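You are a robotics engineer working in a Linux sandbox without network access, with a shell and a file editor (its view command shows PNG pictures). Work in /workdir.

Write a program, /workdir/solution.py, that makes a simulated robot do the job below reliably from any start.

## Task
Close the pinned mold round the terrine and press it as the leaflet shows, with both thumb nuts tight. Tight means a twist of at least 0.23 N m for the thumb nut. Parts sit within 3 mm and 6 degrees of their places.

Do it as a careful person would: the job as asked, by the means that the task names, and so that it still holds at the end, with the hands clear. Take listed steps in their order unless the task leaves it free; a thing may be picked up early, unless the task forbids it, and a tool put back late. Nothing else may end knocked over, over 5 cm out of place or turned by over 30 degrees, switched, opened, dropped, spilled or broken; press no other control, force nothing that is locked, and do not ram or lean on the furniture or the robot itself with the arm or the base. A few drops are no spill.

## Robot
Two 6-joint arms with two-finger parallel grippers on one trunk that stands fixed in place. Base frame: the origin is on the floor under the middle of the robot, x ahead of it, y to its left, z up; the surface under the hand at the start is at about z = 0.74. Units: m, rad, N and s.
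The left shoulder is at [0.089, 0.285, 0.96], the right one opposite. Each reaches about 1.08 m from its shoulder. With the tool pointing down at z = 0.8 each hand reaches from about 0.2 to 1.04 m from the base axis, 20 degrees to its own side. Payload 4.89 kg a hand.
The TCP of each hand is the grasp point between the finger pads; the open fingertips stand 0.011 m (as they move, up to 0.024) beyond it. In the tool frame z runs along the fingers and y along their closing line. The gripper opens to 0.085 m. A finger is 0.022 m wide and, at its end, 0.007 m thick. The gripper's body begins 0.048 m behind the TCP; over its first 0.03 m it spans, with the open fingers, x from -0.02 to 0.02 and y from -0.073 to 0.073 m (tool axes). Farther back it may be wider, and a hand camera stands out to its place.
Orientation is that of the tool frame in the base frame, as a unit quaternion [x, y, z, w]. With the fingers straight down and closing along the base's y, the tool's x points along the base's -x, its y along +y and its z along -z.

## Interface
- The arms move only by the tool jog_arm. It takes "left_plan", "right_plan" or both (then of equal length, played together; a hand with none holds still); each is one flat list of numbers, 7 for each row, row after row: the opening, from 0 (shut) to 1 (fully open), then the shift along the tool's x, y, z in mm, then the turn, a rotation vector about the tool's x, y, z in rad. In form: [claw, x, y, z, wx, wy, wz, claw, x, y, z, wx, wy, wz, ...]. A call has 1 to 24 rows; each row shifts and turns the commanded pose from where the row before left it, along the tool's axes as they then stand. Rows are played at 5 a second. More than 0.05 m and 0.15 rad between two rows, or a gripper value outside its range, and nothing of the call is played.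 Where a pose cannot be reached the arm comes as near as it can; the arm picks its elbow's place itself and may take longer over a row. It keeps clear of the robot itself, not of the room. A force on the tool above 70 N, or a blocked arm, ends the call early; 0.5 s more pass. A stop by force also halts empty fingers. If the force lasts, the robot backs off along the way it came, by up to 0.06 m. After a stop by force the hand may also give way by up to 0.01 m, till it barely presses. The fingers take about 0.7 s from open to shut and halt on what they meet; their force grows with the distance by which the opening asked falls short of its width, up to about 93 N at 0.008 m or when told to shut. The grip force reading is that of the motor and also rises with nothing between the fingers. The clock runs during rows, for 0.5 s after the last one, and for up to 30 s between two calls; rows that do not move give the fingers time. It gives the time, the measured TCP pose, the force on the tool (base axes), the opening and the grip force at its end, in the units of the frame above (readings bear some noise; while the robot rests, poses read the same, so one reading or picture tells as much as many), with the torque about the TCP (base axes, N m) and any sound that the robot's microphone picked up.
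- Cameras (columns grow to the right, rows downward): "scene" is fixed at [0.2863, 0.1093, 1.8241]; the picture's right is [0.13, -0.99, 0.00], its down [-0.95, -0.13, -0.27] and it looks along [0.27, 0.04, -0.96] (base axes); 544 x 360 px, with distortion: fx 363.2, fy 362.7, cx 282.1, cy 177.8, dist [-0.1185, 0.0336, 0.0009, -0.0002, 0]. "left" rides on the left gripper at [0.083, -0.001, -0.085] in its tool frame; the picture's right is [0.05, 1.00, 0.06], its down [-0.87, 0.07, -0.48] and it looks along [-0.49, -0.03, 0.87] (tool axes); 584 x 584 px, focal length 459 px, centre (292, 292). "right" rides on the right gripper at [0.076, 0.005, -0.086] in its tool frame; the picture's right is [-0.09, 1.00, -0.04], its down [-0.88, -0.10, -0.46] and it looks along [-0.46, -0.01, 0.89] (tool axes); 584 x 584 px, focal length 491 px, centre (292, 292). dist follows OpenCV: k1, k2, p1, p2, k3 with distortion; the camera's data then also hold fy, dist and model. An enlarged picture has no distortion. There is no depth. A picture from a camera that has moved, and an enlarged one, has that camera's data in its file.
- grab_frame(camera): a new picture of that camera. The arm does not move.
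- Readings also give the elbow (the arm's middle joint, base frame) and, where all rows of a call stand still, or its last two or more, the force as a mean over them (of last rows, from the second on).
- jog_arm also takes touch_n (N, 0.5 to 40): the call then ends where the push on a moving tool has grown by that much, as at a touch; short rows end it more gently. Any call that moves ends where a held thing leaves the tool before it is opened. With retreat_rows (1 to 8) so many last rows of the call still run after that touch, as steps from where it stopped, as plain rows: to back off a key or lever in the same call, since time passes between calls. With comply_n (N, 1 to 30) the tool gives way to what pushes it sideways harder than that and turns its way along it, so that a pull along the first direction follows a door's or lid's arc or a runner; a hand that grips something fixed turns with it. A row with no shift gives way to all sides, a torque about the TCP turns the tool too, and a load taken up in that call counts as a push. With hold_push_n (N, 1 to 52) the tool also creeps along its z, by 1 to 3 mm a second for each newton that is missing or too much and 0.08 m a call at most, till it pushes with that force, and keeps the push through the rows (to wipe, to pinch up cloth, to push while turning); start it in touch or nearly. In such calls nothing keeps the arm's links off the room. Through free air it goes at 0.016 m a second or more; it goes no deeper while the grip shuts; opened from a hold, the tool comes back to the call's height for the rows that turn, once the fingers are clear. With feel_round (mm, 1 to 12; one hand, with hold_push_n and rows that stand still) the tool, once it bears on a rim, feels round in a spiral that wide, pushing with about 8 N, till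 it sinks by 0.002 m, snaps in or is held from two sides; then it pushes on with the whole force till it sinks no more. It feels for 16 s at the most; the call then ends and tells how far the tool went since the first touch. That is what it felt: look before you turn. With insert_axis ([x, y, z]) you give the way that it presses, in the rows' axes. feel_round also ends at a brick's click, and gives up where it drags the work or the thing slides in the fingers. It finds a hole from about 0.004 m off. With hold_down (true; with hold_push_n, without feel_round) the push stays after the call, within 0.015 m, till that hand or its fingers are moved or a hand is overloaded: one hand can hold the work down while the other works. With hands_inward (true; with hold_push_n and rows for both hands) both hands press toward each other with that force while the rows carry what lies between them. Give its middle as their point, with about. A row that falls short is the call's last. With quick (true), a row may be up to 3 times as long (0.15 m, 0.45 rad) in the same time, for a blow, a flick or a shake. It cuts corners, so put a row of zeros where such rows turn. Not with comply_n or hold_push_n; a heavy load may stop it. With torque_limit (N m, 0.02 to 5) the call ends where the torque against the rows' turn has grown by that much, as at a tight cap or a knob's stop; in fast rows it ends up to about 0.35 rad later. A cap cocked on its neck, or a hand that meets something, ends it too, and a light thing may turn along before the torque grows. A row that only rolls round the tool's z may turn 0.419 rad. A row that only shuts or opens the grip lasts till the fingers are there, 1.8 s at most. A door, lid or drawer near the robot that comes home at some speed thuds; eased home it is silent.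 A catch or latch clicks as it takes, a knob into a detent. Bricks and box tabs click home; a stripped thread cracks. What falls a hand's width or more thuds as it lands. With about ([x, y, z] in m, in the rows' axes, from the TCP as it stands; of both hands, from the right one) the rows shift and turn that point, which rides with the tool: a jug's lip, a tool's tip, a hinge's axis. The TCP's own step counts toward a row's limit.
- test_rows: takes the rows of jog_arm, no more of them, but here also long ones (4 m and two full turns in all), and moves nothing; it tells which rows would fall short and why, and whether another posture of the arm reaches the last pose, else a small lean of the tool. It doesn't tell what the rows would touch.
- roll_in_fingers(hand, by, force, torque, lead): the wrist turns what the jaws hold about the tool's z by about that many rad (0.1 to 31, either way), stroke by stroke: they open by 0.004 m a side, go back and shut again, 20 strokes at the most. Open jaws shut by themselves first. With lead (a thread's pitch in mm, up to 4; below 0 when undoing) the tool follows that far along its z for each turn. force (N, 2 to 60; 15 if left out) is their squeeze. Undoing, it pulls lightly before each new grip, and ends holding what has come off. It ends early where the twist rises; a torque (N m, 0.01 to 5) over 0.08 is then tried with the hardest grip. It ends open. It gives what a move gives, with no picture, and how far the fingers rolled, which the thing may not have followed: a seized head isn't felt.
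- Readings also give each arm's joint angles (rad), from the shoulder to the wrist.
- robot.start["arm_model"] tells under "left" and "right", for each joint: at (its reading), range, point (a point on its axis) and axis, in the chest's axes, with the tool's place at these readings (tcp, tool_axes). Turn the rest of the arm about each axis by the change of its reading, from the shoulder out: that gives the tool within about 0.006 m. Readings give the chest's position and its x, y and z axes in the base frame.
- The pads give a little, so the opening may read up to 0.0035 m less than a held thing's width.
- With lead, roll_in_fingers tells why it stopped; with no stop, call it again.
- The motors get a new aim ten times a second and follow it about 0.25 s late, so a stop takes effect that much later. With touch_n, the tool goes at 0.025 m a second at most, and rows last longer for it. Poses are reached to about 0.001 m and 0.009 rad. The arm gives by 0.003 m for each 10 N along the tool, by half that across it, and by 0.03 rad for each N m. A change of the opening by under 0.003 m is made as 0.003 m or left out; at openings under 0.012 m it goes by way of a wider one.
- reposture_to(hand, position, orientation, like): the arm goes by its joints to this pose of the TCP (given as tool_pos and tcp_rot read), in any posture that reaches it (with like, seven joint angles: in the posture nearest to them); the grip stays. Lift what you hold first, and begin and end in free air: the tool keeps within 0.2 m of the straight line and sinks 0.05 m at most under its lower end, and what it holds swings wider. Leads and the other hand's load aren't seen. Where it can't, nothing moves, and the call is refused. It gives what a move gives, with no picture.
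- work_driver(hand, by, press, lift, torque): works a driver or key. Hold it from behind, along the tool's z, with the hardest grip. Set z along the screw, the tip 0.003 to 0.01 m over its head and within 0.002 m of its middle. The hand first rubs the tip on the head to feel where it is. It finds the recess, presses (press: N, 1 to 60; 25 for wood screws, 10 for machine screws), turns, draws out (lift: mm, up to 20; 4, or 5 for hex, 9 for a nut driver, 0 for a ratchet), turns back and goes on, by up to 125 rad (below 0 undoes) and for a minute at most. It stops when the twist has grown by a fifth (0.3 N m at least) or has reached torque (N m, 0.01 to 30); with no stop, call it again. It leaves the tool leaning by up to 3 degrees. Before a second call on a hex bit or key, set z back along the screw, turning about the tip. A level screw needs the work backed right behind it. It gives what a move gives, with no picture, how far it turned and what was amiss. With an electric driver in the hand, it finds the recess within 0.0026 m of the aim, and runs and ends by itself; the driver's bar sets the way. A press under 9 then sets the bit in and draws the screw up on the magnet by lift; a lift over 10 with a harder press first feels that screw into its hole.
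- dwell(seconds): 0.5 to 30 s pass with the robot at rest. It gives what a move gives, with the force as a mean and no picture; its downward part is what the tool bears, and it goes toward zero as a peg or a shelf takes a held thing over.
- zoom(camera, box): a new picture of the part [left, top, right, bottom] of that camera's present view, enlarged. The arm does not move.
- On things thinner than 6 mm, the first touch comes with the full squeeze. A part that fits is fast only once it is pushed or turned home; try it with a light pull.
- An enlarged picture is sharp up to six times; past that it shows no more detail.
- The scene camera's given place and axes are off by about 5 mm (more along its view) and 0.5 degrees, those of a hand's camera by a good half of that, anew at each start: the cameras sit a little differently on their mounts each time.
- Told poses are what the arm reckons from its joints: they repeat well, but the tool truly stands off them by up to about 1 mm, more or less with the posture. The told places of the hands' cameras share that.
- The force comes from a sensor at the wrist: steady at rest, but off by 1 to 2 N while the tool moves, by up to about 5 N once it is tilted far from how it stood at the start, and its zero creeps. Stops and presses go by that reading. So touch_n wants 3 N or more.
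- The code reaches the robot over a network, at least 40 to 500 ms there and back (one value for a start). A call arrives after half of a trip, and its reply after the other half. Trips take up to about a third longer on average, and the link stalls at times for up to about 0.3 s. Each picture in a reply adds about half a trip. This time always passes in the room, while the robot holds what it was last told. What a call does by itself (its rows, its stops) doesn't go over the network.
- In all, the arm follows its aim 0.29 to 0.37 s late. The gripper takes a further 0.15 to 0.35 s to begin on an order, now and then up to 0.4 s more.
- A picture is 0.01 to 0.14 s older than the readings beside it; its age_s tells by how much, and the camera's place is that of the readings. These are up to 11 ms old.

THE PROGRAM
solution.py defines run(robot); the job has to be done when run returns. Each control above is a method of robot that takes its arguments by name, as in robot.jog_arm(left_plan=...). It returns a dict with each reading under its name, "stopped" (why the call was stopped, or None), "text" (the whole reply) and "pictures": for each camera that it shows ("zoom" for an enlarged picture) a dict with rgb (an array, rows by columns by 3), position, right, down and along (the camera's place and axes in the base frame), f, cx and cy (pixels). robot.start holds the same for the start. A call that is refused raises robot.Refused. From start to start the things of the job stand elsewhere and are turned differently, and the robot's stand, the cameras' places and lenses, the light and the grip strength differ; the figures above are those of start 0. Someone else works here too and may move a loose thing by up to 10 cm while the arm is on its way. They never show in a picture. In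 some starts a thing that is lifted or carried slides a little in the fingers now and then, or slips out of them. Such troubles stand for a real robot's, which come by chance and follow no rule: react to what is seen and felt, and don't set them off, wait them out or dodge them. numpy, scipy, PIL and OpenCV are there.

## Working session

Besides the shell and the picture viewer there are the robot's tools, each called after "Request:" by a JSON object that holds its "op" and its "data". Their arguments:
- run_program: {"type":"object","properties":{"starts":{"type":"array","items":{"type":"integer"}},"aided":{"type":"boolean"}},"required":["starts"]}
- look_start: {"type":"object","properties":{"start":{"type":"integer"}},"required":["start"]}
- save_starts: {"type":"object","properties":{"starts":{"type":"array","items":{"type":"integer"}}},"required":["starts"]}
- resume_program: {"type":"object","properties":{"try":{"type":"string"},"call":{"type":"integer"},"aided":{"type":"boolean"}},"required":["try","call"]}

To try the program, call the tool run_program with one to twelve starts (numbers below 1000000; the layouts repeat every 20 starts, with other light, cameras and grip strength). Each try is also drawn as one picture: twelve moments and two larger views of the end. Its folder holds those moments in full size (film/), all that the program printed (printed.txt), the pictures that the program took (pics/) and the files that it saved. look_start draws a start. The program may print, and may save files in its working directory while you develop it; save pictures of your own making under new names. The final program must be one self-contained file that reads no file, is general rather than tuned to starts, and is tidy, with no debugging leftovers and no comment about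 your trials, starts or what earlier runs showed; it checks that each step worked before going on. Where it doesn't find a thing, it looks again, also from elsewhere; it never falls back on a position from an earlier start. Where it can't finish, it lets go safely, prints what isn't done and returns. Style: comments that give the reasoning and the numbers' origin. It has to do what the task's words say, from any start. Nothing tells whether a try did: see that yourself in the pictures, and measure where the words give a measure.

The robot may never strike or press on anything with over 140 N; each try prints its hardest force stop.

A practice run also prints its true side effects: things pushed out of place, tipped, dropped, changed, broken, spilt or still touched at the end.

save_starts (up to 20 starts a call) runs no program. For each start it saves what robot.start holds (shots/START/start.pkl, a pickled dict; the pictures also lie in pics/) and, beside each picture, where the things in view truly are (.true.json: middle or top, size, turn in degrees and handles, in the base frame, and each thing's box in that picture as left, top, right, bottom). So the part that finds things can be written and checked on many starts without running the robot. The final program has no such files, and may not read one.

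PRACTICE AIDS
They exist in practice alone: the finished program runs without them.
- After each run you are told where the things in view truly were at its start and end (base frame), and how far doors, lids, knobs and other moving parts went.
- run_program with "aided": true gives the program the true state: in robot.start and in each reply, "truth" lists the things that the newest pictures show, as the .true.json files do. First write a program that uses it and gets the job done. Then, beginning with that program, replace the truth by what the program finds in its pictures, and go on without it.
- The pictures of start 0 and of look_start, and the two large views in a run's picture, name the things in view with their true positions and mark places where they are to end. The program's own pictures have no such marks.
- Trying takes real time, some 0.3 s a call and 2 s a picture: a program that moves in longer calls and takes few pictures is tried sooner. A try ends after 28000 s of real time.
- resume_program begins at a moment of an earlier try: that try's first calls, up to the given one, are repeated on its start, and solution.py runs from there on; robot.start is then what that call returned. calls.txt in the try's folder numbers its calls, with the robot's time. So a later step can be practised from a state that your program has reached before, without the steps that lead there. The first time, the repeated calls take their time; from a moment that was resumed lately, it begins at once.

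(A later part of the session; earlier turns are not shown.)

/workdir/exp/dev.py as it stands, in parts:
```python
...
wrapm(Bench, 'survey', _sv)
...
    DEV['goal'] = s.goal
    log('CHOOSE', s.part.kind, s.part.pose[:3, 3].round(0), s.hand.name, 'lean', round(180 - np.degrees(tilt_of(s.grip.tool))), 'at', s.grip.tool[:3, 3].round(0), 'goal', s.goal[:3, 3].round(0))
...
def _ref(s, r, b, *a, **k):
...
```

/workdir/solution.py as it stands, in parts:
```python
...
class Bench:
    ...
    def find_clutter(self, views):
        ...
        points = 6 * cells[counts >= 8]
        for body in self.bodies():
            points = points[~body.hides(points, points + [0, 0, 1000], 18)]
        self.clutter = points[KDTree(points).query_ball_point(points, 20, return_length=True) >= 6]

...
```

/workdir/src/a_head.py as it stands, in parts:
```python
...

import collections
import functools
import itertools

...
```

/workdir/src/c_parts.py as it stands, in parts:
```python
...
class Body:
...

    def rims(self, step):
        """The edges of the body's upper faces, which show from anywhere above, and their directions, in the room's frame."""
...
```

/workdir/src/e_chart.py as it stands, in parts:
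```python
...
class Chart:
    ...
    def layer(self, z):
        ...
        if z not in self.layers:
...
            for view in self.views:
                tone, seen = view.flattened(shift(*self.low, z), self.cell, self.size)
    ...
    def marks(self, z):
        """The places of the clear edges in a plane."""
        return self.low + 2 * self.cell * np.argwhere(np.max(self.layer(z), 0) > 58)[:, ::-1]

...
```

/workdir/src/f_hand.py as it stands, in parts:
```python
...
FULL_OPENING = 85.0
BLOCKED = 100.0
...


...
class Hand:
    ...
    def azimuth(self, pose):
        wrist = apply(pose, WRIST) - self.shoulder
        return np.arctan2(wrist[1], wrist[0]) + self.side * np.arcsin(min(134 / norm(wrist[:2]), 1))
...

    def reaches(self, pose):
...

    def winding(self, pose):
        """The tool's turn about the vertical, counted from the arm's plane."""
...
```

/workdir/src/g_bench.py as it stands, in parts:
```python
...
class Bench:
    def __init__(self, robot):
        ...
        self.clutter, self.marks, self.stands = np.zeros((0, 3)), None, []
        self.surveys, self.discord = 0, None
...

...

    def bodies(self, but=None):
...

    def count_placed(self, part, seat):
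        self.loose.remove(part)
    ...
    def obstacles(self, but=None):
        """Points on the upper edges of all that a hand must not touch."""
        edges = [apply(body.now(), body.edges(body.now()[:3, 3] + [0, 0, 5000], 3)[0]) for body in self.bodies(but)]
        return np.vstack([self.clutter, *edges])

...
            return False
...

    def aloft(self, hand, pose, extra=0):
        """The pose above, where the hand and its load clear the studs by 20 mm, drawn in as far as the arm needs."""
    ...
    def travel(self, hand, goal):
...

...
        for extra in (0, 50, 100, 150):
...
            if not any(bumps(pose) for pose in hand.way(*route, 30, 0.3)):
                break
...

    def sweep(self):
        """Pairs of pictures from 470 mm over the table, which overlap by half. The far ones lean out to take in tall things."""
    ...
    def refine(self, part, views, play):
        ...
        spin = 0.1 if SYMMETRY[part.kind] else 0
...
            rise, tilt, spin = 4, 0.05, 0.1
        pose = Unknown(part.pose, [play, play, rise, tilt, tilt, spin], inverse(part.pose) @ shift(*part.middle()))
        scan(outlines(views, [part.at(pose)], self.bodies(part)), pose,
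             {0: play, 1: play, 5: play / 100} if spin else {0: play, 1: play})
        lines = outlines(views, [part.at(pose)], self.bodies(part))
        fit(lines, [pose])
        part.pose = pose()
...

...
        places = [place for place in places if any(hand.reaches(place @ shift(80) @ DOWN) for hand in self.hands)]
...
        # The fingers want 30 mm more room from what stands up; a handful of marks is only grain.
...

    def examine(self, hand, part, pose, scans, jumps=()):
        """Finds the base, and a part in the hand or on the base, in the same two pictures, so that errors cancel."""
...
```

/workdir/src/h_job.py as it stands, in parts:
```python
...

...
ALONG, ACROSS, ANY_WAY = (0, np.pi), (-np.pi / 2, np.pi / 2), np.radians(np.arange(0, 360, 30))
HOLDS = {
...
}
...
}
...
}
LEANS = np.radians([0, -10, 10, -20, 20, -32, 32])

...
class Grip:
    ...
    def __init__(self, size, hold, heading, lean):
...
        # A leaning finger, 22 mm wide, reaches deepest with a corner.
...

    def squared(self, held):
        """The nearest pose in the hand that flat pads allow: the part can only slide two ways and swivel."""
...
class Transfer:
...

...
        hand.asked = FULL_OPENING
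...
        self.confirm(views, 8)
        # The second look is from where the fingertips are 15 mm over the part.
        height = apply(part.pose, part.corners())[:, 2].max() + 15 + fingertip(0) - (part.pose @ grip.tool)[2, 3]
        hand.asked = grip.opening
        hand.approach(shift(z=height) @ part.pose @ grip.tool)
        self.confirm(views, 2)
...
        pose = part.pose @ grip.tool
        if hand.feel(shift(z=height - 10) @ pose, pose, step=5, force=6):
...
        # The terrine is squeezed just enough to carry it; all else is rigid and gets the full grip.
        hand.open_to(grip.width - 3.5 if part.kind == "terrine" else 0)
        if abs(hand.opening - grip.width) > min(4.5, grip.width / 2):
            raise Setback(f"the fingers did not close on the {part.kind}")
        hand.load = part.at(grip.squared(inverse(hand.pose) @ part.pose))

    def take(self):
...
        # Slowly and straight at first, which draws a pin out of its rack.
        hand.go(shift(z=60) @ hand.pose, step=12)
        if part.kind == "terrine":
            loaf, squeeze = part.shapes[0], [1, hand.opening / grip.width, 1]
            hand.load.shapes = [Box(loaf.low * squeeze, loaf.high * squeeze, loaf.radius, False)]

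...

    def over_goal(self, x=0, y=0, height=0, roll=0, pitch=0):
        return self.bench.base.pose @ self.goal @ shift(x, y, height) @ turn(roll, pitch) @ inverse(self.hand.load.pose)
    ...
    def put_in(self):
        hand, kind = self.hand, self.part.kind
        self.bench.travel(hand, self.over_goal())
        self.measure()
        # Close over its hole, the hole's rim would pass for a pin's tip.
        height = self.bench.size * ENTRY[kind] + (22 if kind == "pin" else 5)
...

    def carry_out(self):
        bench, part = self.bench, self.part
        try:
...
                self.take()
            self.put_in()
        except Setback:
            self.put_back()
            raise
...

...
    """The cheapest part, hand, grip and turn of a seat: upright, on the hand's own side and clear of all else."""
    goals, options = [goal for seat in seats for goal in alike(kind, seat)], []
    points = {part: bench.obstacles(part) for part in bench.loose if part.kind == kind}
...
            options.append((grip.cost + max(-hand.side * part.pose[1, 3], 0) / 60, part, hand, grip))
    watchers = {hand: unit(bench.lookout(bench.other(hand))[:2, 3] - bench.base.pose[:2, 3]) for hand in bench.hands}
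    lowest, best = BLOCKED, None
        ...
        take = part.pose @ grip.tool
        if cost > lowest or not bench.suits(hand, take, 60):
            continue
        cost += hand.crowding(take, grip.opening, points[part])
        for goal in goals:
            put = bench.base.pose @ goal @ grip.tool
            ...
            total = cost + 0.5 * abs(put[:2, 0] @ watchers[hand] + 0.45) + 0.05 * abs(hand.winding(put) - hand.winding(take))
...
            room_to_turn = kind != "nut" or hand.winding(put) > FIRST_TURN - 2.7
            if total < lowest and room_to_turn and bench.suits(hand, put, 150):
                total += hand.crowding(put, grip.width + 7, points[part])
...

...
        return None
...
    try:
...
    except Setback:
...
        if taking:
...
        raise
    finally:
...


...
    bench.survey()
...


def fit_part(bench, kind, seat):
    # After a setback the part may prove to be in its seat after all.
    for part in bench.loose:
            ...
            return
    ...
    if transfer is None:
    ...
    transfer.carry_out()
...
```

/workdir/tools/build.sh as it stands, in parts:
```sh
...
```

View /workdir/v/a.png

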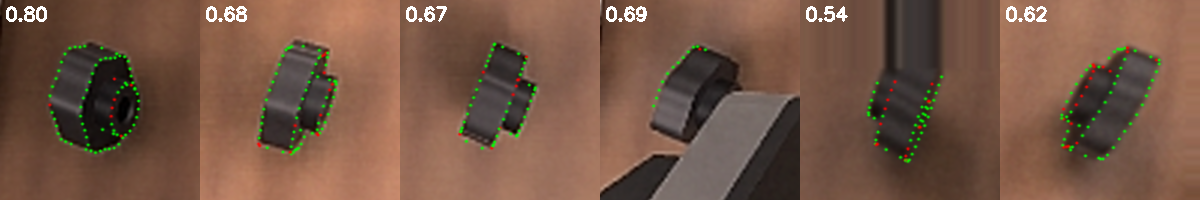

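```bash
cd /workdir && cat > /tmp/e.py <<'EOF'
exec(open('/workdir/tools/ed.py').read())
sub(C,'''            total, count = np.zeros((*self.size[::-1], 2), np.float32), np.float32(0.1)
''','''            # Half a blank view is counted in, so that an edge which only one view shows weighs less.
            total, count = np.zeros((*self.size[::-1], 2), np.float32), np.float32(0.5)
''')
sub(C,'0) > 65)','0) > 58)')

# ---- hand
between(H,'    def reaches(self, pose):','    def winding','''    def reaches(self, pose):
        """A quick check that keeps short of the stretched arm (817 mm), the wrist's stop (3.05 rad) and the straight wrist."""
        joints, arm = self.wrist_joints(pose), turn(z=-self.azimuth(pose))
        forearm_end, (outward, across, up) = apply(arm, joints[0] - self.shoulder), apply(arm, pose[:3, 2])
        roll = np.arccos(np.clip(unit(joints[1] - joints[2]) @ pose[:3, 0], -1, 1))
        return (forearm_end[0] > 150 and norm(forearm_end) < 803 and max(abs(self.winding(pose)), roll) < 2.9
                and abs(across) < 0.87 and outward > -0.6 and up < 0.1)

''')

# ---- bench
sub(G,'self.surveys, self.discord = 0, None','''self.surveys, self.discord = 0, None
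        # The hand that is holding a part out to the other one, if any.
        self.giver = None''')
sub(G,'''        return [body for body in [self.base, *self.loose, *self.placed] if body is not but]
''','''        hands = [self.giver.body()] if self.giver else []
        return [body for body in [self.base, *self.loose, *self.placed, *hands] if body is not but]
''')
sub(G,'''    def aloft(self, hand, pose, extra=0):''','''    def suits(self, hand, pose, rise):
        """Whether a hand gets to a pose and straight up from it, with its camera and wrist (65 mm in radius) off the table."""
        if not (hand.reaches(pose) and hand.reaches(shift(z=rise) @ pose)):
            return False
        bulk = np.vstack([shape.corners() for shape in hand.body().shapes[-5:]])
        return min(apply(pose, bulk)[:, 2].min(), hand.wrist_joints(pose)[:, 2].min() - 75) > self.table + 10

    def aloft(self, hand, pose, extra=0):''')
sub(G,'''            route = [self.aloft(hand, pose, extra) for pose in (hand.pose, goal)]
''','''            route = [self.aloft(hand, pose, extra) for pose in (start, goal)]
''')
sub(G,'''        for extra in (0, 50, 100, 150):
''','''        start = shift(z=max(goal[2, 3] - hand.pose[2, 3], 0) if self.giver else 0) @ hand.pose
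        for extra in (0, 50, 100, 150):
''')
sub(G,'''        if tilt_of(part.pose) > 1:
            rise, tilt, spin = 4, 0.05, 0.1''','''        if tilt_of(part.pose) > 1 or self.giver:
            rise, tilt, spin = 4, 0.05, 0.1''')
between(G,'    def bare_places(self, part):','    def examine','''    def bare_places(self, kind):
        """Upright poses at the roomiest places in easy reach. Between two things there is surely table."""
        places = [shift(*(first + share * (second - first)), self.table)
                  for first, second in itertools.combinations(self.stands, 2) for share in (0.1, 0.3, 0.5, 0.7, 0.9)]
        places = [place for place in places if any(hand.reaches(place @ shift(80) @ DOWN) for hand in self.hands)]
        yaws = np.arange(0, 2 * np.pi / (SYMMETRY[kind] or 12) - 0.01, np.pi / 6)
        poses = np.array([[place @ turn(z=yaw) for yaw in yaws] for place in places])
        rims = Body(kind, self.shapes[kind], UPRIGHT).rims(15)[0]
        feet = np.array([[apply(pose, rims)[:, :2] for pose in row] for row in poses])
        # The fingers want 30 mm more room from what stands up; a handful of marks is only grain.
        room = np.minimum(KDTree(self.obstacles()[:, :2]).query(feet)[0] - 30, KDTree(self.marks).query(feet, [15])[0][..., 0] - 15)
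        room = room.min(-1)
        return [pose for index in np.argsort(-room.max(1))[:6] for pose in poses[index][room[index] > 0]]

''')

# ---- job
between(J,'# Where a part can be held:','LEANS = ','''# Where a part can be held: the point between the pads, how far the fingers may reach below it, the part's
# width there, the room that the open fingers leave, the headings of the pads' faces, and how the part lies.
Hold = collections.namedtuple("Hold", "point below width room headings rest", defaults=[UPRIGHT])
ALONG, ACROSS, ANY_WAY = (0, np.pi), (-np.pi / 2, np.pi / 2), np.radians(np.arange(0, 360, 30))
HOLDS = {
    "terrine": [Hold((0, 0, 31), 16, 58, 24, ALONG)],
    "long wall": [Hold((x, 0, 58.5), 3.3, 3.6, 12, ALONG) for x in (0, -25, 25)],
    "short wall": [Hold((6, 33 * side, 54), 8, 16, 10, ALONG) for side in SIDES]
    + [Hold((-9.3, 11 * side, 58.5), 3.3, 3.6, 12, ACROSS) for side in SIDES],
    "pin": [Hold((0, 0, 78), 9, 13.8, 10, ANY_WAY)],
    "plate": [Hold((0, 0, 28), 10, 16, 14, ALONG)],
    "bar": [Hold((x, 0, 7), 5, 24, 14, ALONG) for x in (0, -25, 25, -50, 50)],
    "spacer": [Hold((0, 0, 7), 5, 22, 12, ANY_WAY)],
    "nut": [Hold((0, 0, 11.5), 6, 32, 12, ANY_WAY[::2])],
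}
# These will do to set a part upright on a bare place: the bar's ends stick out when it lies close beside the mold.
DETOUR_HOLDS = {
    "bar": [Hold((x * side, 0, 7), 5, 24, 10, ALONG) for x in (80, 105, 130) for side in SIDES],
    "spacer": [Hold((0, 0, 12.5), 9, 22, 10, ALONG, ON_FRONT)],
    "nut": [Hold((0, 0, 15), 12, 33, 10, ALONG, ON_LOBES)],
}
# Fallen walls and pins are taken where their usual hold stays free for the other hand.
PASSING_HOLDS = {
    "long wall": [Hold((x, 0, 31), 5, 62, 12, ALONG, ON_SIDE) for x in (-45, 45, -70, 70)],
    "short wall": [Hold((0, 33 * side, 44), 6, 16, 10, ALONG, ON_BACK) for side in SIDES]
    + [Hold((-9.3, 0, 16), 7, 62.6, 12, ALONG, ON_FRONT)],
    "pin": [Hold((0, 0, z), 1.5 + z / 16, 5, 8, ALONG, ON_TIP) for z in (45, 30, 15)],
}
''')
sub(A,'import functools\n','import collections\nimport functools\n')
between(J,'        point, below, width, room, _ = hold','    def squared','''        self.width = size * hold.width
        self.opening = min(self.width + hold.room, FULL_OPENING)
        # A leaning finger, 22 mm wide, reaches deepest with a corner.
        beyond = (size * hold.below - 11 * abs(np.sin(lean))) / np.cos(lean)
        self.pinch = shift(z=fingertip(self.width) - beyond)
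        level = shift(*size * np.array(hold.point)) @ inverse(hold.rest)
        self.tool = level @ turn(z=heading) @ DOWN @ turn(y=lean) @ inverse(self.pinch)
        self.cost = 3 * abs(lean) + abs(hold.point[0]) / 50 - hold.below / 10 * (hold.rest is ON_TIP)

''')
sub(J,' - hold.below / 10 * (hold.rest is ON_TIP)','')
between(J,'    def take(self):','        if part.kind == "terrine":\n            loaf','''    def grasp(self, views):
        hand, part, grip = self.hand, self.part, self.grip
        hand.asked = FULL_OPENING
        self.bench.travel(hand, shift(z=80) @ part.pose @ grip.tool)
        self.confirm(views, 8)
        # The second look is from where the fingertips are 15 mm over the part.
        height = apply(part.pose, part.corners())[:, 2].max() + 15 + fingertip(0) - (part.pose @ grip.tool)[2, 3]
        hand.asked = grip.opening
        hand.approach(shift(z=height) @ part.pose @ grip.tool)
        self.confirm(views, 2)
        # On the last millimetres the fingertips may touch what a thin part lies on.
        pose = part.pose @ grip.tool
        if hand.feel(shift(z=height - 10) @ pose, pose, step=5, force=6):
            if hand.pose[2, 3] > pose[2, 3] + 3:
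                raise Setback(f"the {hand.name} hand met something on its way")
            hand.go(shift(z=2.5) @ hand.pose)
        # The terrine is squeezed just enough to carry it; all else is rigid and gets the full grip.
        hand.open_to(grip.width - 3.5 if part.kind == "terrine" else 0)
        if abs(hand.opening - grip.width) > min(4.5, grip.width / 2):
            raise Setback(f"the fingers did not close on the {part.kind}")
        hand.load = part.at(grip.squared(inverse(hand.pose) @ part.pose))

    def take(self):
        hand, part, grip = self.hand, self.part, self.grip
        self.bench.watch(self.bench.other(hand))
        self.grasp([])
        # Slowly and straight at first, which draws a pin out of its rack.
        hand.go(shift(z=60) @ hand.pose, step=12)
''')
sub(J,'''    def over_goal(self,''','''    def take_from(self, giver):
        """Takes the part out of the other hand, which then backs away along its fingers."""
        views = [giver.look()]
        giver.pose = views[0].tool
        self.grasp(views)
        giver.load = None
        giver.open_to(giver.opening + 16)
        giver.go(giver.pose @ shift(z=-70), step=20)
        self.bench.watch(giver)

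    def over_goal(self,''')
between(J,'    def carry_out(self):','        except Setback:\n            self.put_back()','''    def carry_out(self):
        bench, part = self.bench, self.part
        try:
            if not self.hand.load:
                self.take()
            self.put_in()
''')
between(J,'def choose(bench, kind, seats):','    watchers = ','''def choose(bench, kind, seats, holds):
    """The cheapest part, hand, grip and turn of a seat: upright, on the hand's own side and clear of all else."""
    goals, options = [goal for seat in seats for goal in alike(kind, seat)], []
    points = {part: bench.obstacles(part) for part in bench.loose if part.kind == kind}
    grips = [Grip(bench.size, hold, heading, lean) for hold in holds for lean in LEANS for heading in hold.headings]
    for part, hand, grip in itertools.product(points, bench.hands, grips):
        if hand is not bench.giver and tilt_of(part.pose @ inverse(grip.rest)) < 0.5:
            options.append((grip.cost + max(-hand.side * part.pose[1, 3], 0) / 60, part, hand, grip))
''')
sub(J,'self.width = size * hold.width\n','self.width, self.rest = size * hold.width, hold.rest\n')
sub(J,'not (hand.reaches(take) and hand.reaches(shift(z=60) @ take)):','not bench.suits(hand, take, 60):')
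sub(J,'hand.reaches(put) and hand.reaches(shift(z=150) @ put):','bench.suits(hand, put, 150):')
sub(J,'total += max(-hand.side * put[1, 3], 0) / 200','total += max(-hand.side * apply(put, WRIST)[1], 0) / 200')
sub(H,'wrist = apply(pose, [0, 0, -242])','wrist = apply(pose, WRIST)')
sub(H,'apply(pose, [0, 0, -242])','apply(pose, WRIST)')
sub(H,'''    # The lengths in the next two methods are those of robot.start["arm_model"]: the wrist lies
    # 242 mm behind the TCP, 134 mm beside the arm's plane and 100 mm beyond the forearm's end.
''','')
sub(H,'BLOCKED = 100.0\n','''BLOCKED = 100.0
# By robot.start["arm_model"] the wrist lies 242 mm behind the TCP, 134 mm beside the arm's plane
# and 100 mm beyond the forearm's end.
WRIST = (0, 0, -242)
''')
between(J,'def fit_part(bench, kind, seat):','    # After a setback the part may','''def hand_over(bench, kind, seat):
    """One hand picks up a fallen part and holds it upright, high in front of the robot, where the other hand takes it."""
    meetings = [inverse(bench.base.pose) @ shift(520, 0, bench.table + 300) @ turn(z=yaw) for yaw in ANY_WAY]
    giving = choose(bench, kind, meetings[:12 // (SYMMETRY[kind] or 12)], PASSING_HOLDS.get(kind, []))
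    if giving is None:
        return None
    giver, part, taking = giving.hand, giving.part, None
    lying = part.at(part.pose)
    try:
        giving.take()
        bench.giver = giver
        bench.travel(giver, giving.over_goal())
        part.pose = giver.pose @ giver.load.pose
        taking = choose(bench, kind, [seat], HOLDS[kind])
        if taking is None or taking.part is not part:
            raise Setback(f"the other hand cannot take the {kind} over")
        taking.take_from(giver)
    except Setback:
        part.pose = lying.pose
        if taking:
            taking.let_go()
            bench.watch(taking.hand)
        giving.put_back()
        raise
    finally:
        bench.giver = None
    # Should it have to be put back, it is stood where it lay.
    part.pose = shift(*lying.middle()[:2], bench.table) @ turn(z=yaw_of(part.pose))
    return taking


def detour(bench, kind, seat):
    """Looks again. If still no grip suits both a part's place and its seat, it is set down where it can be taken better."""
    bench.survey()
    if choose(bench, kind, [seat], HOLDS[kind]) is None:
        places = [inverse(bench.base.pose) @ place for place in bench.bare_places(kind)]
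        transfer = choose(bench, kind, places, HOLDS[kind] + DETOUR_HOLDS.get(kind, []))
        if transfer:
            transfer.set_aside()
    return choose(bench, kind, [seat], HOLDS[kind])


def fit_part(bench, kind, seat):
''')
between(J,'    transfer = choose(bench, kind, [seat])\n    if transfer is None:\n        # No grip','    if transfer is None:\n        raise Setback(f"no {kind}','''    transfer = choose(bench, kind, [seat], HOLDS[kind]) or hand_over(bench, kind, seat) or detour(bench, kind, seat)
''')
sub(D,"wrapm(Transfer, 'take', None, _co)","wrapm(Transfer, 'grasp', None, _co)")
sub(D,"def _co(s):","def _co(s, *a):")
sub('/workdir/tools/rp.py','for hd in h[-1]','for hd in h.headings')
EOF
python3 /tmp/e.py; tools/build.sh exp/dev.py; cat > tools/pl.py <<'EOF'
"""Offline planning on survey records."""
import sys; args=sys.argv[1:]; sys.argv=['x']
exec(open('/workdir/tools/fp.py').read())
def d(B,T):
    if T is None: return 'None'
    take,put=T.part.pose@T.grip.tool,B.base.pose@T.goal@T.grip.tool; pts=B.obstacles(T.part)
    return f"{T.hand.name[0]}{np.degrees(tilt_of(take@DOWN)):.0f}>{np.degrees(tilt_of(put@DOWN)):.0f} at{(T.grip.tool@T.grip.pinch)[:3,3].round().astype(int)} c{T.hand.crowding(take,T.grip.opening,pts)}/{T.hand.crowding(put,T.grip.width+7,pts)} w{apply(put,WRIST)[:2].round().astype(int)}"
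for arg in args:
    B,views,r=surveyed(arg); print('==',arg); allp=list(B.loose)
    for p in allp:
        if tilt_of(p.pose)<1 and not (p.kind=='bar' and '72' in arg): continue
        kind=p.kind; seat=dict(STEPS)[kind][0]; seat=shift(*(B.size-1)*seat[:3,3])@seat; t0=time.time()
        B.loose=[q for q in allp if q is p or q.kind!=kind]; s=show(p,B)
        if kind in PASSING_HOLDS:
            meetings=[inverse(B.base.pose)@shift(520,0,B.table+300)@turn(z=y) for y in ANY_WAY]
            T=choose(B,kind,meetings[:12//(SYMMETRY[kind] or 12)],PASSING_HOLDS[kind]); s+=' '+d(B,T)
            if T:
                old=p.pose; p.pose=B.base.pose@T.goal; T.hand.pose=p.pose@T.grip.tool; T.hand.opening=T.grip.width; B.giver=T.hand
                s+=' then '+d(B,choose(B,kind,[seat],HOLDS[kind])); B.giver=None; p.pose=old
        else:
            pl=B.bare_places(kind); T=choose(B,kind,[inverse(B.base.pose)@q for q in pl],HOLDS[kind]+DETOUR_HOLDS[kind]); s+=f' {len(pl)} places '+d(B,T)+(f' to {(B.base.pose@T.goal)[:2,3]} {np.degrees(yaw_of(B.base.pose@T.goal)):.0f}' if T else '')
        print('  ',kind[:5],s,f'{time.time()-t0:.0f}s')
EOF
python3 tools/pl.py 017_start{11,13} 016_start72:3 > /tmp/a.txt 2>&1 & python3 tools/pl.py 017_start{14,15} 016_start47:1 > /tmp/b.txt 2>&1; wait; cat /tmp/a.txt /tmp/b.txt
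```

```text
1593 solution.py
== 017_start11
   long  F(485,274,7)71/6 l0>90 at[-42   0  29] c0/0 w[277  92] then None 0s
   long  F(577,257,7)71/6 l0>90 at[-42   0  29] c0.3/0 w[277  92] then None 0s
   short F(662,244,9)45/6 l1>90 at[ 0 31 42] c0/0 w[279 103] then r20>20 at[ -9 -10  55] c0/0.3 w[683  88] 0s
   short F(611,227,17)41/8 None 0s
   pin F(710,64,5)67/6 l1>86 at[ 0  0 14] c6/0 w[388 228] then None 2s
   nut F(783,182,15)66/6 12 places None 0s
== 017_start13
   short F(460,29,11)51/4 l0>90 at[  0 -33  44] c0/0 w[418 242] then None 0s
   short F(751,3,16)48/4 l7>90 at[  0 -33  44] c2/0 w[311 159] then r20>20 at[ -9 -11  59] c0.7/0.3 w[669 -63] 1s
   pin F(832,-82,4)70/4 r0>86 at[ 0  0 15] c0.7/0 w[257   0] then None 2s
   pin F(864,-168,5)69/4 r10>76 at[ 0  0 15] c2/0 w[ 391 -224] then None 2s
   pin F(821,-256,5)68/3 r2>86 at[ 0  0 30] c0/0 w[ 389 -227] then None 2s
   pin F(914,-97,5)59/3 None 0s
== 016_start72:3
   bar (796,2,6)86/8 0 places None 3s
== 017_start14
   short F(410,55,10)51/5 None 0s
   short F(745,48,9)50/5 l0>90 at[  0 -34  45] c0.3/0 w[260  34] then r20>20 at[-10 -11  60] c0.3/0.3 w[ 607 -132] 1s
   pin F(911,-139,8)43/3 None 0s
   space F(614,-226,9)71/5 6 places r32>58 at[ 0  0 13] c0/0 w[737   0] to [544.88 111.4 ] 150 0s
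   space F(846,95,10)58/6 6 places None 0s
== 017_start15
   long  F(639,268,6)70/7 l0>90 at[42  0 29] c0/0 w[319 165] then None 0s
   short F(773,254,8)55/5 l1>90 at[  0 -31  41] c0/0 w[416 241] then None 0s
   short F(606,126,8)49/6 None 0s
   pin F(734,-90,5)64/6 r1>86 at[ 0  0 42] c0.3/0 w[258   0] then l0>0 at[ 0  0 73] c0/0 w[494 129] 0s
   pin F(723,48,6)60/4 l0>86 at[ 0  0 42] c0.3/0 w[258   0] then None 1s
   space F(505,177,10)58/6 6 places r33>58 at[ 0  0 12] c0/0 w[ 464 -317] to [ 575.56 -123.25] 60 1s
== 016_start47:1
   long  F(532,301,7)74/6 l0>90 at[-48   0  33] c0/0 w[352 197] then None 0s
```

```bash
cd /workdir && cat > /tmp/t.py <<'EOF'
import sys; sys.argv=['x']
exec(open('/workdir/tools/pl.py').read())
B,views,r=surveyed('016_start47:1'); kind='long wall'
p=[q for q in B.loose if tilt_of(q.pose)>1][0]; B.loose=[q for q in B.loose if q is p or q.kind!=kind]; seat=dict(STEPS)[kind][0]; seat=shift(*(B.size-1)*seat[:3,3])@seat
meetings=[inverse(B.base.pose)@shift(520,0,B.table+300)@turn(z=y) for y in ANY_WAY]
T=choose(B,kind,meetings[:6],PASSING_HOLDS[kind]); p.pose=B.base.pose@T.goal; T.hand.pose=p.pose@T.grip.tool; T.hand.opening=T.grip.width; B.giver=T.hand
h=B.other(T.hand); pts=B.obstacles(p)
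for hold in HOLDS[kind]:
    for hd in hold.headings:
        g=Grip(B.size,hold,hd,0); take=p.pose@g.tool; hit=pts[h.body(take,g.opening).lands_on(pts,0)]
        print(hold.point,hd,B.suits(h,take,60),h.winding(take),h.crowding(take,g.opening,pts),len(hit),apply(inverse(p.pose),hit).mean(0) if len(hit) else '',[(B.suits(h,B.base.pose@s@g.tool,150),h.crowding(B.base.pose@s@g.tool,g.width+7,pts)) for s in alike(kind,seat)])
EOF
python3 /tmp/t.py
```

```text
(0, 0, 58.5) 0 True 0.00027842160954172357 0 0  [(np.True_, 100.0), (np.True_, 100.0)]
(0, 0, 58.5) 3.141592653589793 False -3.141314231980252 0 0  [(np.True_, 100.0), (np.True_, 100.0)]
(-25, 0, 58.5) 0 True 0.000291059510940439 100.0 4 [-36.53  11.5   69.54] [(np.True_, 100.0), (np.True_, 100.0)]
(-25, 0, 58.5) 3.141592653589793 False -3.1413015940788527 100.0 4 [-36.53  11.5   69.54] [(np.True_, 100.0), (np.True_, 100.0)]
(25, 0, 58.5) 0 True 0.00026683555146567173 0 0  [(np.True_, 100.0), (np.True_, 100.0)]
(25, 0, 58.5) 3.141592653589793 False -3.1413258180383274 0 0  [(np.True_, 100.0), (np.True_, 100.0)]
```

```bash
cd /workdir && cat > /tmp/e.py <<'EOF'
exec(open('/workdir/tools/ed.py').read())
between(G,'    def bodies(self, but=None):','    def count_placed','''    def bodies(self, but=None):
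        return [body for body in [self.base, *self.loose, *self.placed] if body is not but]

''')
sub(G,'''        edges = [apply(body.now(), body.edges(body.now()[:3, 3] + [0, 0, 5000], 3)[0]) for body in self.bodies(but)]
        return np.vstack([self.clutter, *edges])''','''        return np.vstack([self.clutter, *(body.tops() for body in self.bodies(but))])''')
sub(P,'''    def rims(self, step):''','''    def tops(self):
        """Points on all edges that show from straight above, in the room's frame."""
        return apply(self.now(), self.edges(self.middle() + [0, 0, 5000], 3)[0])

    def rims(self, step):''')
between(G,'        scan(outlines(views, [part.at(pose)], self.bodies(part))','        fit(lines, [pose])','''        others = self.bodies(part) + ([self.giver.body()] if self.giver else [])
        scan(outlines(views, [part.at(pose)], others), pose, {0: play, 1: play, 5: play / 100} if spin else {0: play, 1: play})
        lines = outlines(views, [part.at(pose)], others)
''')
sub(G,'''    def sweep(self):''','''    def stand_by(self, hand):
        self.travel(hand, shift(420, 400 * hand.side, self.table + 340) @ DOWN)

    def sweep(self):''')
sub(J,'''        self.bench.watch(giver)
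''','''        self.bench.stand_by(giver)
''')
sub(J,'''            bench.watch(taking.hand)
''','''            bench.stand_by(taking.hand)
''')
sub(J,'''        bench.giver = giver
''','''        bench.stand_by(bench.other(giver))
        bench.travel(giver, giving.over_goal())
        bench.giver, part.pose = giver, giver.pose @ giver.load.pose
XX''')
sub(J,'''XX        bench.travel(giver, giving.over_goal())
        part.pose = giver.pose @ giver.load.pose
''','')
sub(J,'''        self.bench.travel(hand, self.over_goal())
''','''        self.bench.travel(hand, self.over_goal())
        self.bench.watch(self.bench.other(hand))
''')
sub(J,'''        cost += hand.crowding(take, grip.opening, points[part])
''','''        cost += hand.crowding(take, grip.opening, bench.giver.body().tops() if bench.giver else points[part])
''')
sub(J,'''    points = {part: bench.obstacles(part) for part in bench.loose if part.kind == kind}
''','''    points = {part: bench.obstacles(part) for part in parts or bench.loose if part.kind == kind}
''')
sub(J,'def choose(bench, kind, seats, holds):','def choose(bench, kind, seats, holds, parts=None):')
sub(J,'''HOLDS[kind])
        if taking is None or taking.part is not part:''','''HOLDS[kind], [part])
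        if taking is None:''')
sub(J,'''        places = [inverse(bench.base.pose) @ place for place in bench.bare_places(kind)]
''','''        places = [inverse(bench.base.pose) @ place for place in bench.bare_places(kind)]
        if kind in ("spacer", "nut"):
            # These are so squat that they settle on their feet from a tilt of up to 39 degrees.
            places += [place @ shift(z=6) @ turn(z=yaw) @ turn(y=0.5) for place in places for yaw in ANY_WAY[::3]]
''')
sub(J,'WRIST)[1], 0) / 200','WRIST)[1], 0) / 200 + 4 * tilt_of(goal)')
sub('/workdir/tools/pl.py',"pl=B.bare_places(kind);","pl=B.bare_places(kind); pl+=[q@shift(z=6)@turn(z=y)@turn(y=.5) for q in pl for y in ANY_WAY[::3] if kind!='bar'];")
EOF
python3 /tmp/e.py; cat > /tmp/t.py <<'EOF'
import sys; sys.argv=['x']
exec(open('/workdir/tools/pl.py').read())
B,views,r=surveyed('016_start72:3')
im=np.full((900,1320,3),255,np.uint8)
for pts,c,rr in ((B.marks,(0,0,0),1),(B.obstacles()[:,:2],(255,0,0),1),(np.array(B.stands),(0,0,255),5)):
    for x,y in pts: cv2.circle(im,(int(660-y),int(1100-x)),rr,c,-1)
B.stands=[p[:2,3] for k,p in records('016_start72')[1]['loose']]+[B.base.pose[:2,3]]
for p in B.bare_places('bar'):
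    for x,y,_ in Body('bar',B.shapes['bar'],p).tops(): cv2.circle(im,(int(660-y),int(1100-x)),1,(0,160,0),-1)
cv2.imwrite('/workdir/v/a.png',cv2.resize(im,None,fx=.6,fy=.6,interpolation=cv2.INTER_AREA))
T=choose(B,'bar',[inverse(B.base.pose)@q for q in B.bare_places('bar')],HOLDS['bar']+DETOUR_HOLDS['bar']); print(d(B,T))
EOF
python3 tools/pl.py 017_start{11,13,14,15} > /tmp/a.txt 2>&1 & python3 /tmp/t.py; wait; cat /tmp/a.txt
```

```text
l0>0 at[137   0   7] c0/0 w[784 427]
== 017_start11
   long  F(485,274,7)71/6 l0>90 at[-42   0  29] c0/0 w[277  92] then r0>0 at[ 0  0 55] c0/0 w[538  27] 0s
   long  F(577,257,7)71/6 l0>90 at[-42   0  29] c0.3/0 w[277  92] then r0>0 at[ 0  0 55] c0/0 w[538  27] 0s
   short F(662,244,9)45/6 l1>90 at[ 0 31 42] c0/0 w[279 103] then r20>20 at[  6 -31  51] c0/0.3 w[601  24] 1s
   short F(611,227,17)41/8 None 0s
   pin F(710,64,5)67/6 l1>86 at[ 0  0 14] c6/0 w[388 228] then r0>0 at[ 0  0 74] c0/0 w[552 117] 2s
   nut F(783,182,15)66/6 60 places None 0s
== 017_start13
   short F(460,29,11)51/4 l0>90 at[  0 -33  44] c0/0 w[418 242] then r10>10 at[ 6 33 54] c0/0.7 w[537 -22] 1s
   short F(751,3,16)48/4 l7>90 at[  0 -33  44] c2/0 w[311 159] then r10>10 at[ 6 33 54] c0/0.7 w[537 -22] 1s
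   pin F(832,-82,4)70/4 r0>86 at[ 0  0 15] c0.7/0 w[257   0] then l0>0 at[ 0  0 78] c0/0 w[555  13] 0s
   pin F(864,-168,5)69/4 r10>76 at[ 0  0 15] c2/0 w[ 391 -224] then l0>0 at[ 0  0 78] c0/0 w[555  13] 1s
   pin F(821,-256,5)68/3 r2>86 at[ 0  0 30] c0/0 w[ 389 -227] then l0>0 at[ 0  0 78] c0/0 w[555  13] 0s
   pin F(914,-97,5)59/3 None 0s
== 017_start14
   short F(410,55,10)51/5 None 0s
   short F(745,48,9)50/5 l0>90 at[  0 -34  45] c0.3/0 w[260  34] then r10>10 at[ 6 34 55] c0/0.7 w[560  -1] 1s
   pin F(911,-139,8)43/3 None 0s
   space F(614,-226,9)71/5 30 places r32>58 at[ 0  0 13] c0/0 w[737   0] to [544.88 111.4 ] 150 1s
   space F(846,95,10)58/6 30 places l1>61 at[ 0  0 13] c0.3/0 w[507 -47] to [506.85 172.61] 90 0s
== 017_start15
   long  F(639,268,6)70/7 l0>90 at[42  0 29] c0/0 w[319 165] then r0>0 at[ 0  0 55] c0/0 w[431  65] 0s
   short F(773,254,8)55/5 l1>90 at[  0 -31  41] c0/0 w[416 241] then r20>20 at[ 6 31 50] c0/0.3 w[436  69] 1s
   short F(606,126,8)49/6 None 0s
   pin F(734,-90,5)64/6 r1>86 at[ 0  0 42] c0.3/0 w[258   0] then l0>0 at[ 0  0 73] c0/0 w[494 129] 0s
   pin F(723,48,6)60/4 l0>86 at[ 0  0 42] c0.3/0 w[258   0] then r0>0 at[ 0  0 73] c0/0 w[494 129] 1s
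   space F(505,177,10)58/6 30 places r33>58 at[ 0  0 12] c0/0 w[ 464 -317] to [ 575.56 -123.25] 60 1s
```

```bash
cd /workdir && cat > /tmp/t.py <<'EOF'
import sys; sys.argv=['x']
exec(open('/workdir/tools/pl.py').read())
for run,kind,xy in (('017_start14','short wall',(410,55)),('017_start15','short wall',(606,126)),('017_start11','nut',(783,182))):
    B,views,r=surveyed(run); p=min(B.loose,key=lambda q:norm(q.middle()[:2]-xy)); pts=B.obstacles(p); print(run,p.pose[2,:3])
    for h in B.hands:
      for hold in {**PASSING_HOLDS,**DETOUR_HOLDS}[kind]:
        for hd in hold.headings:
            g=Grip(B.size,hold,hd,0); take=p.pose@g.tool
            if tilt_of(take@DOWN)>1: continue
            hit=pts[h.body(take,g.opening).lands_on(pts,0)]
            print('  ',h.name,hold.point,round(hd),B.suits(h,take,60),round(h.winding(take),1),h.crowding(take,g.opening,pts),len(hit),(hit.mean(0)-[0,0,B.table]).round() if len(hit) else '')
EOF
python3 /tmp/t.py
```

```text
017_start14 [1.   0.   0.01]
   left (0, 33, 44) 0 True 1.5 100.0 10 [389.  50.  38.]
   left (0, 33, 44) 3 True -1.7 100.0 10 [389.  50.  38.]
   left (0, -33, 44) 0 True 1.5 100.0 41 [389. -40. 106.]
   left (0, -33, 44) 3 True -1.7 100.0 10 [427.  21.  39.]
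   right (0, 33, 44) 0 True 0.2 100.0 10 [389.  50.  38.]
   right (0, 33, 44) 3 False -3.0 100.0 10 [389.  50.  38.]
   right (0, -33, 44) 0 True 0.3 100.0 37 [390. -38. 108.]
   right (0, -33, 44) 3 True -2.9 100.0 10 [427.  21.  39.]
017_start15 [ 1.   -0.01 -0.  ]
   left (0, 33, 44) 0 True 1.1 100.0 7 [539. 128. 131.]
   left (0, 33, 44) 3 True -2.1 100.0 14 [539. 126. 124.]
   left (0, -33, 44) 0 True 1.1 100.0 4 [631.  96.  13.]
   left (0, -33, 44) 3 True -2.0 100.0 4 [631.  96.  13.]
   right (0, 33, 44) 0 True 0.2 100.0 7 [539. 128. 131.]
   right (0, 33, 44) 3 False -3.0 100.0 14 [539. 126. 124.]
   right (0, -33, 44) 0 True 0.2 100.0 4 [631.  96.  13.]
   right (0, -33, 44) 3 True -2.9 100.0 4 [631.  96.  13.]
017_start11 [-0.88  0.48 -0.  ]
   left (0, 0, 15) 0 True -0.2 0.3 0 
   left (0, 0, 15) 3 False 3.0 100.0 19 [886. 157. 113.]
   right (0, 0, 15) 0 False -0.9 0.3 0 
   right (0, 0, 15) 3 False 2.3 100.0 19 [890. 151. 119.]
```

```bash
cd /workdir && cat > /tmp/e.py <<'EOF'
exec(open('/workdir/tools/ed.py').read())
sub(G,'''        for body in self.bodies():
            points = points[~body.hides(points, points + [0, 0, 1000], 18)]
''','''        # Gleams on bare metal seem to float above it.
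        for body, (above, around) in itertools.product(self.bodies(), ((0, 18), (100, 5))):
            points = points[~body.hides(points - [0, 0, above], points + [0, 0, 1000], around)]
''')
sub(J,'''the headings of the pads' faces, and how the part lies.
Hold = collections.namedtuple("Hold", "point below width room headings rest", defaults=[UPRIGHT])''','''the headings of the pads' faces, how the part lies,
# and a cost, which grows with the way from the part's centre of mass.
Hold = collections.namedtuple("Hold", "point below width room headings rest cost", defaults=[UPRIGHT, 0])''')
sub(J,'3.6, 12, ALONG) for x','3.6, 12, ALONG, cost=abs(x) / 50) for x')
sub(J,'3.6, 12, ACROSS)','3.6, 12, ACROSS, cost=0.1)')
sub(J,'24, 14, ALONG) for x','24, 14, ALONG, cost=abs(x) / 50) for x')
sub(J,'24, 10, ALONG) for x','24, 10, ALONG, cost=x / 50) for x')
sub(J,'ALONG, ON_SIDE)','ALONG, ON_SIDE, abs(x) / 50)')
sub(J,'ALONG, ON_TIP)','ALONG, ON_TIP, (45 - z) / 20)')
sub(J,'[Hold((-9.3, 0, 16), 7, 62.6, 12, ALONG, ON_FRONT)]','[Hold((-9.3, 0, 14), below, 62.6, 12, ALONG, rest, 3) for below, rest in ((7, ON_FRONT), (1.3, ON_BACK))]')
sub(J,'abs(hold.point[0]) / 50','hold.cost')
EOF
python3 /tmp/e.py; cp exp/drop.py exp/drop_all.py; cat > exp/drop.py <<'EOF'

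# ======================= drop experiment =======================
_take = Transfer.take; COUNT = collections.Counter()
def take(s):
    _take(s); b, h, kind = s.bench, s.hand, s.part.kind
    COUNT[kind] += 1; rng = np.random.default_rng(int(b.size * 1e5) + len(kind))
    if COUNT[kind] == {'long wall': rng.integers(1, 3), 'short wall': rng.integers(1, 3), 'pin': rng.integers(1, 5), 'spacer': 1}.get(kind):
        top = b.aloft(h, h.pose); a = {'long wall': 0.3, 'pin': 0.1, 'spacer': 0.6}.get(kind, 0) * rng.choice([-1, 1])
        h.go(top); h.go(shift(z=20) @ top @ turn(x=a))
        if kind == 'long wall': h.feel(shift(z=-70) @ h.pose, step=5, force=6)
        log('DROP', kind); load, h.load = h.load, None; h.open_to(s.grip.width + 8); h.go(top)
        raise Setback('test drop ' + kind)
Transfer.take = take
EOF
tools/build.sh exp/dev.py exp/drop.py; python3 -m pyflakes solution.py 2>/dev/null | head
```

```text
1617 solution.py
```

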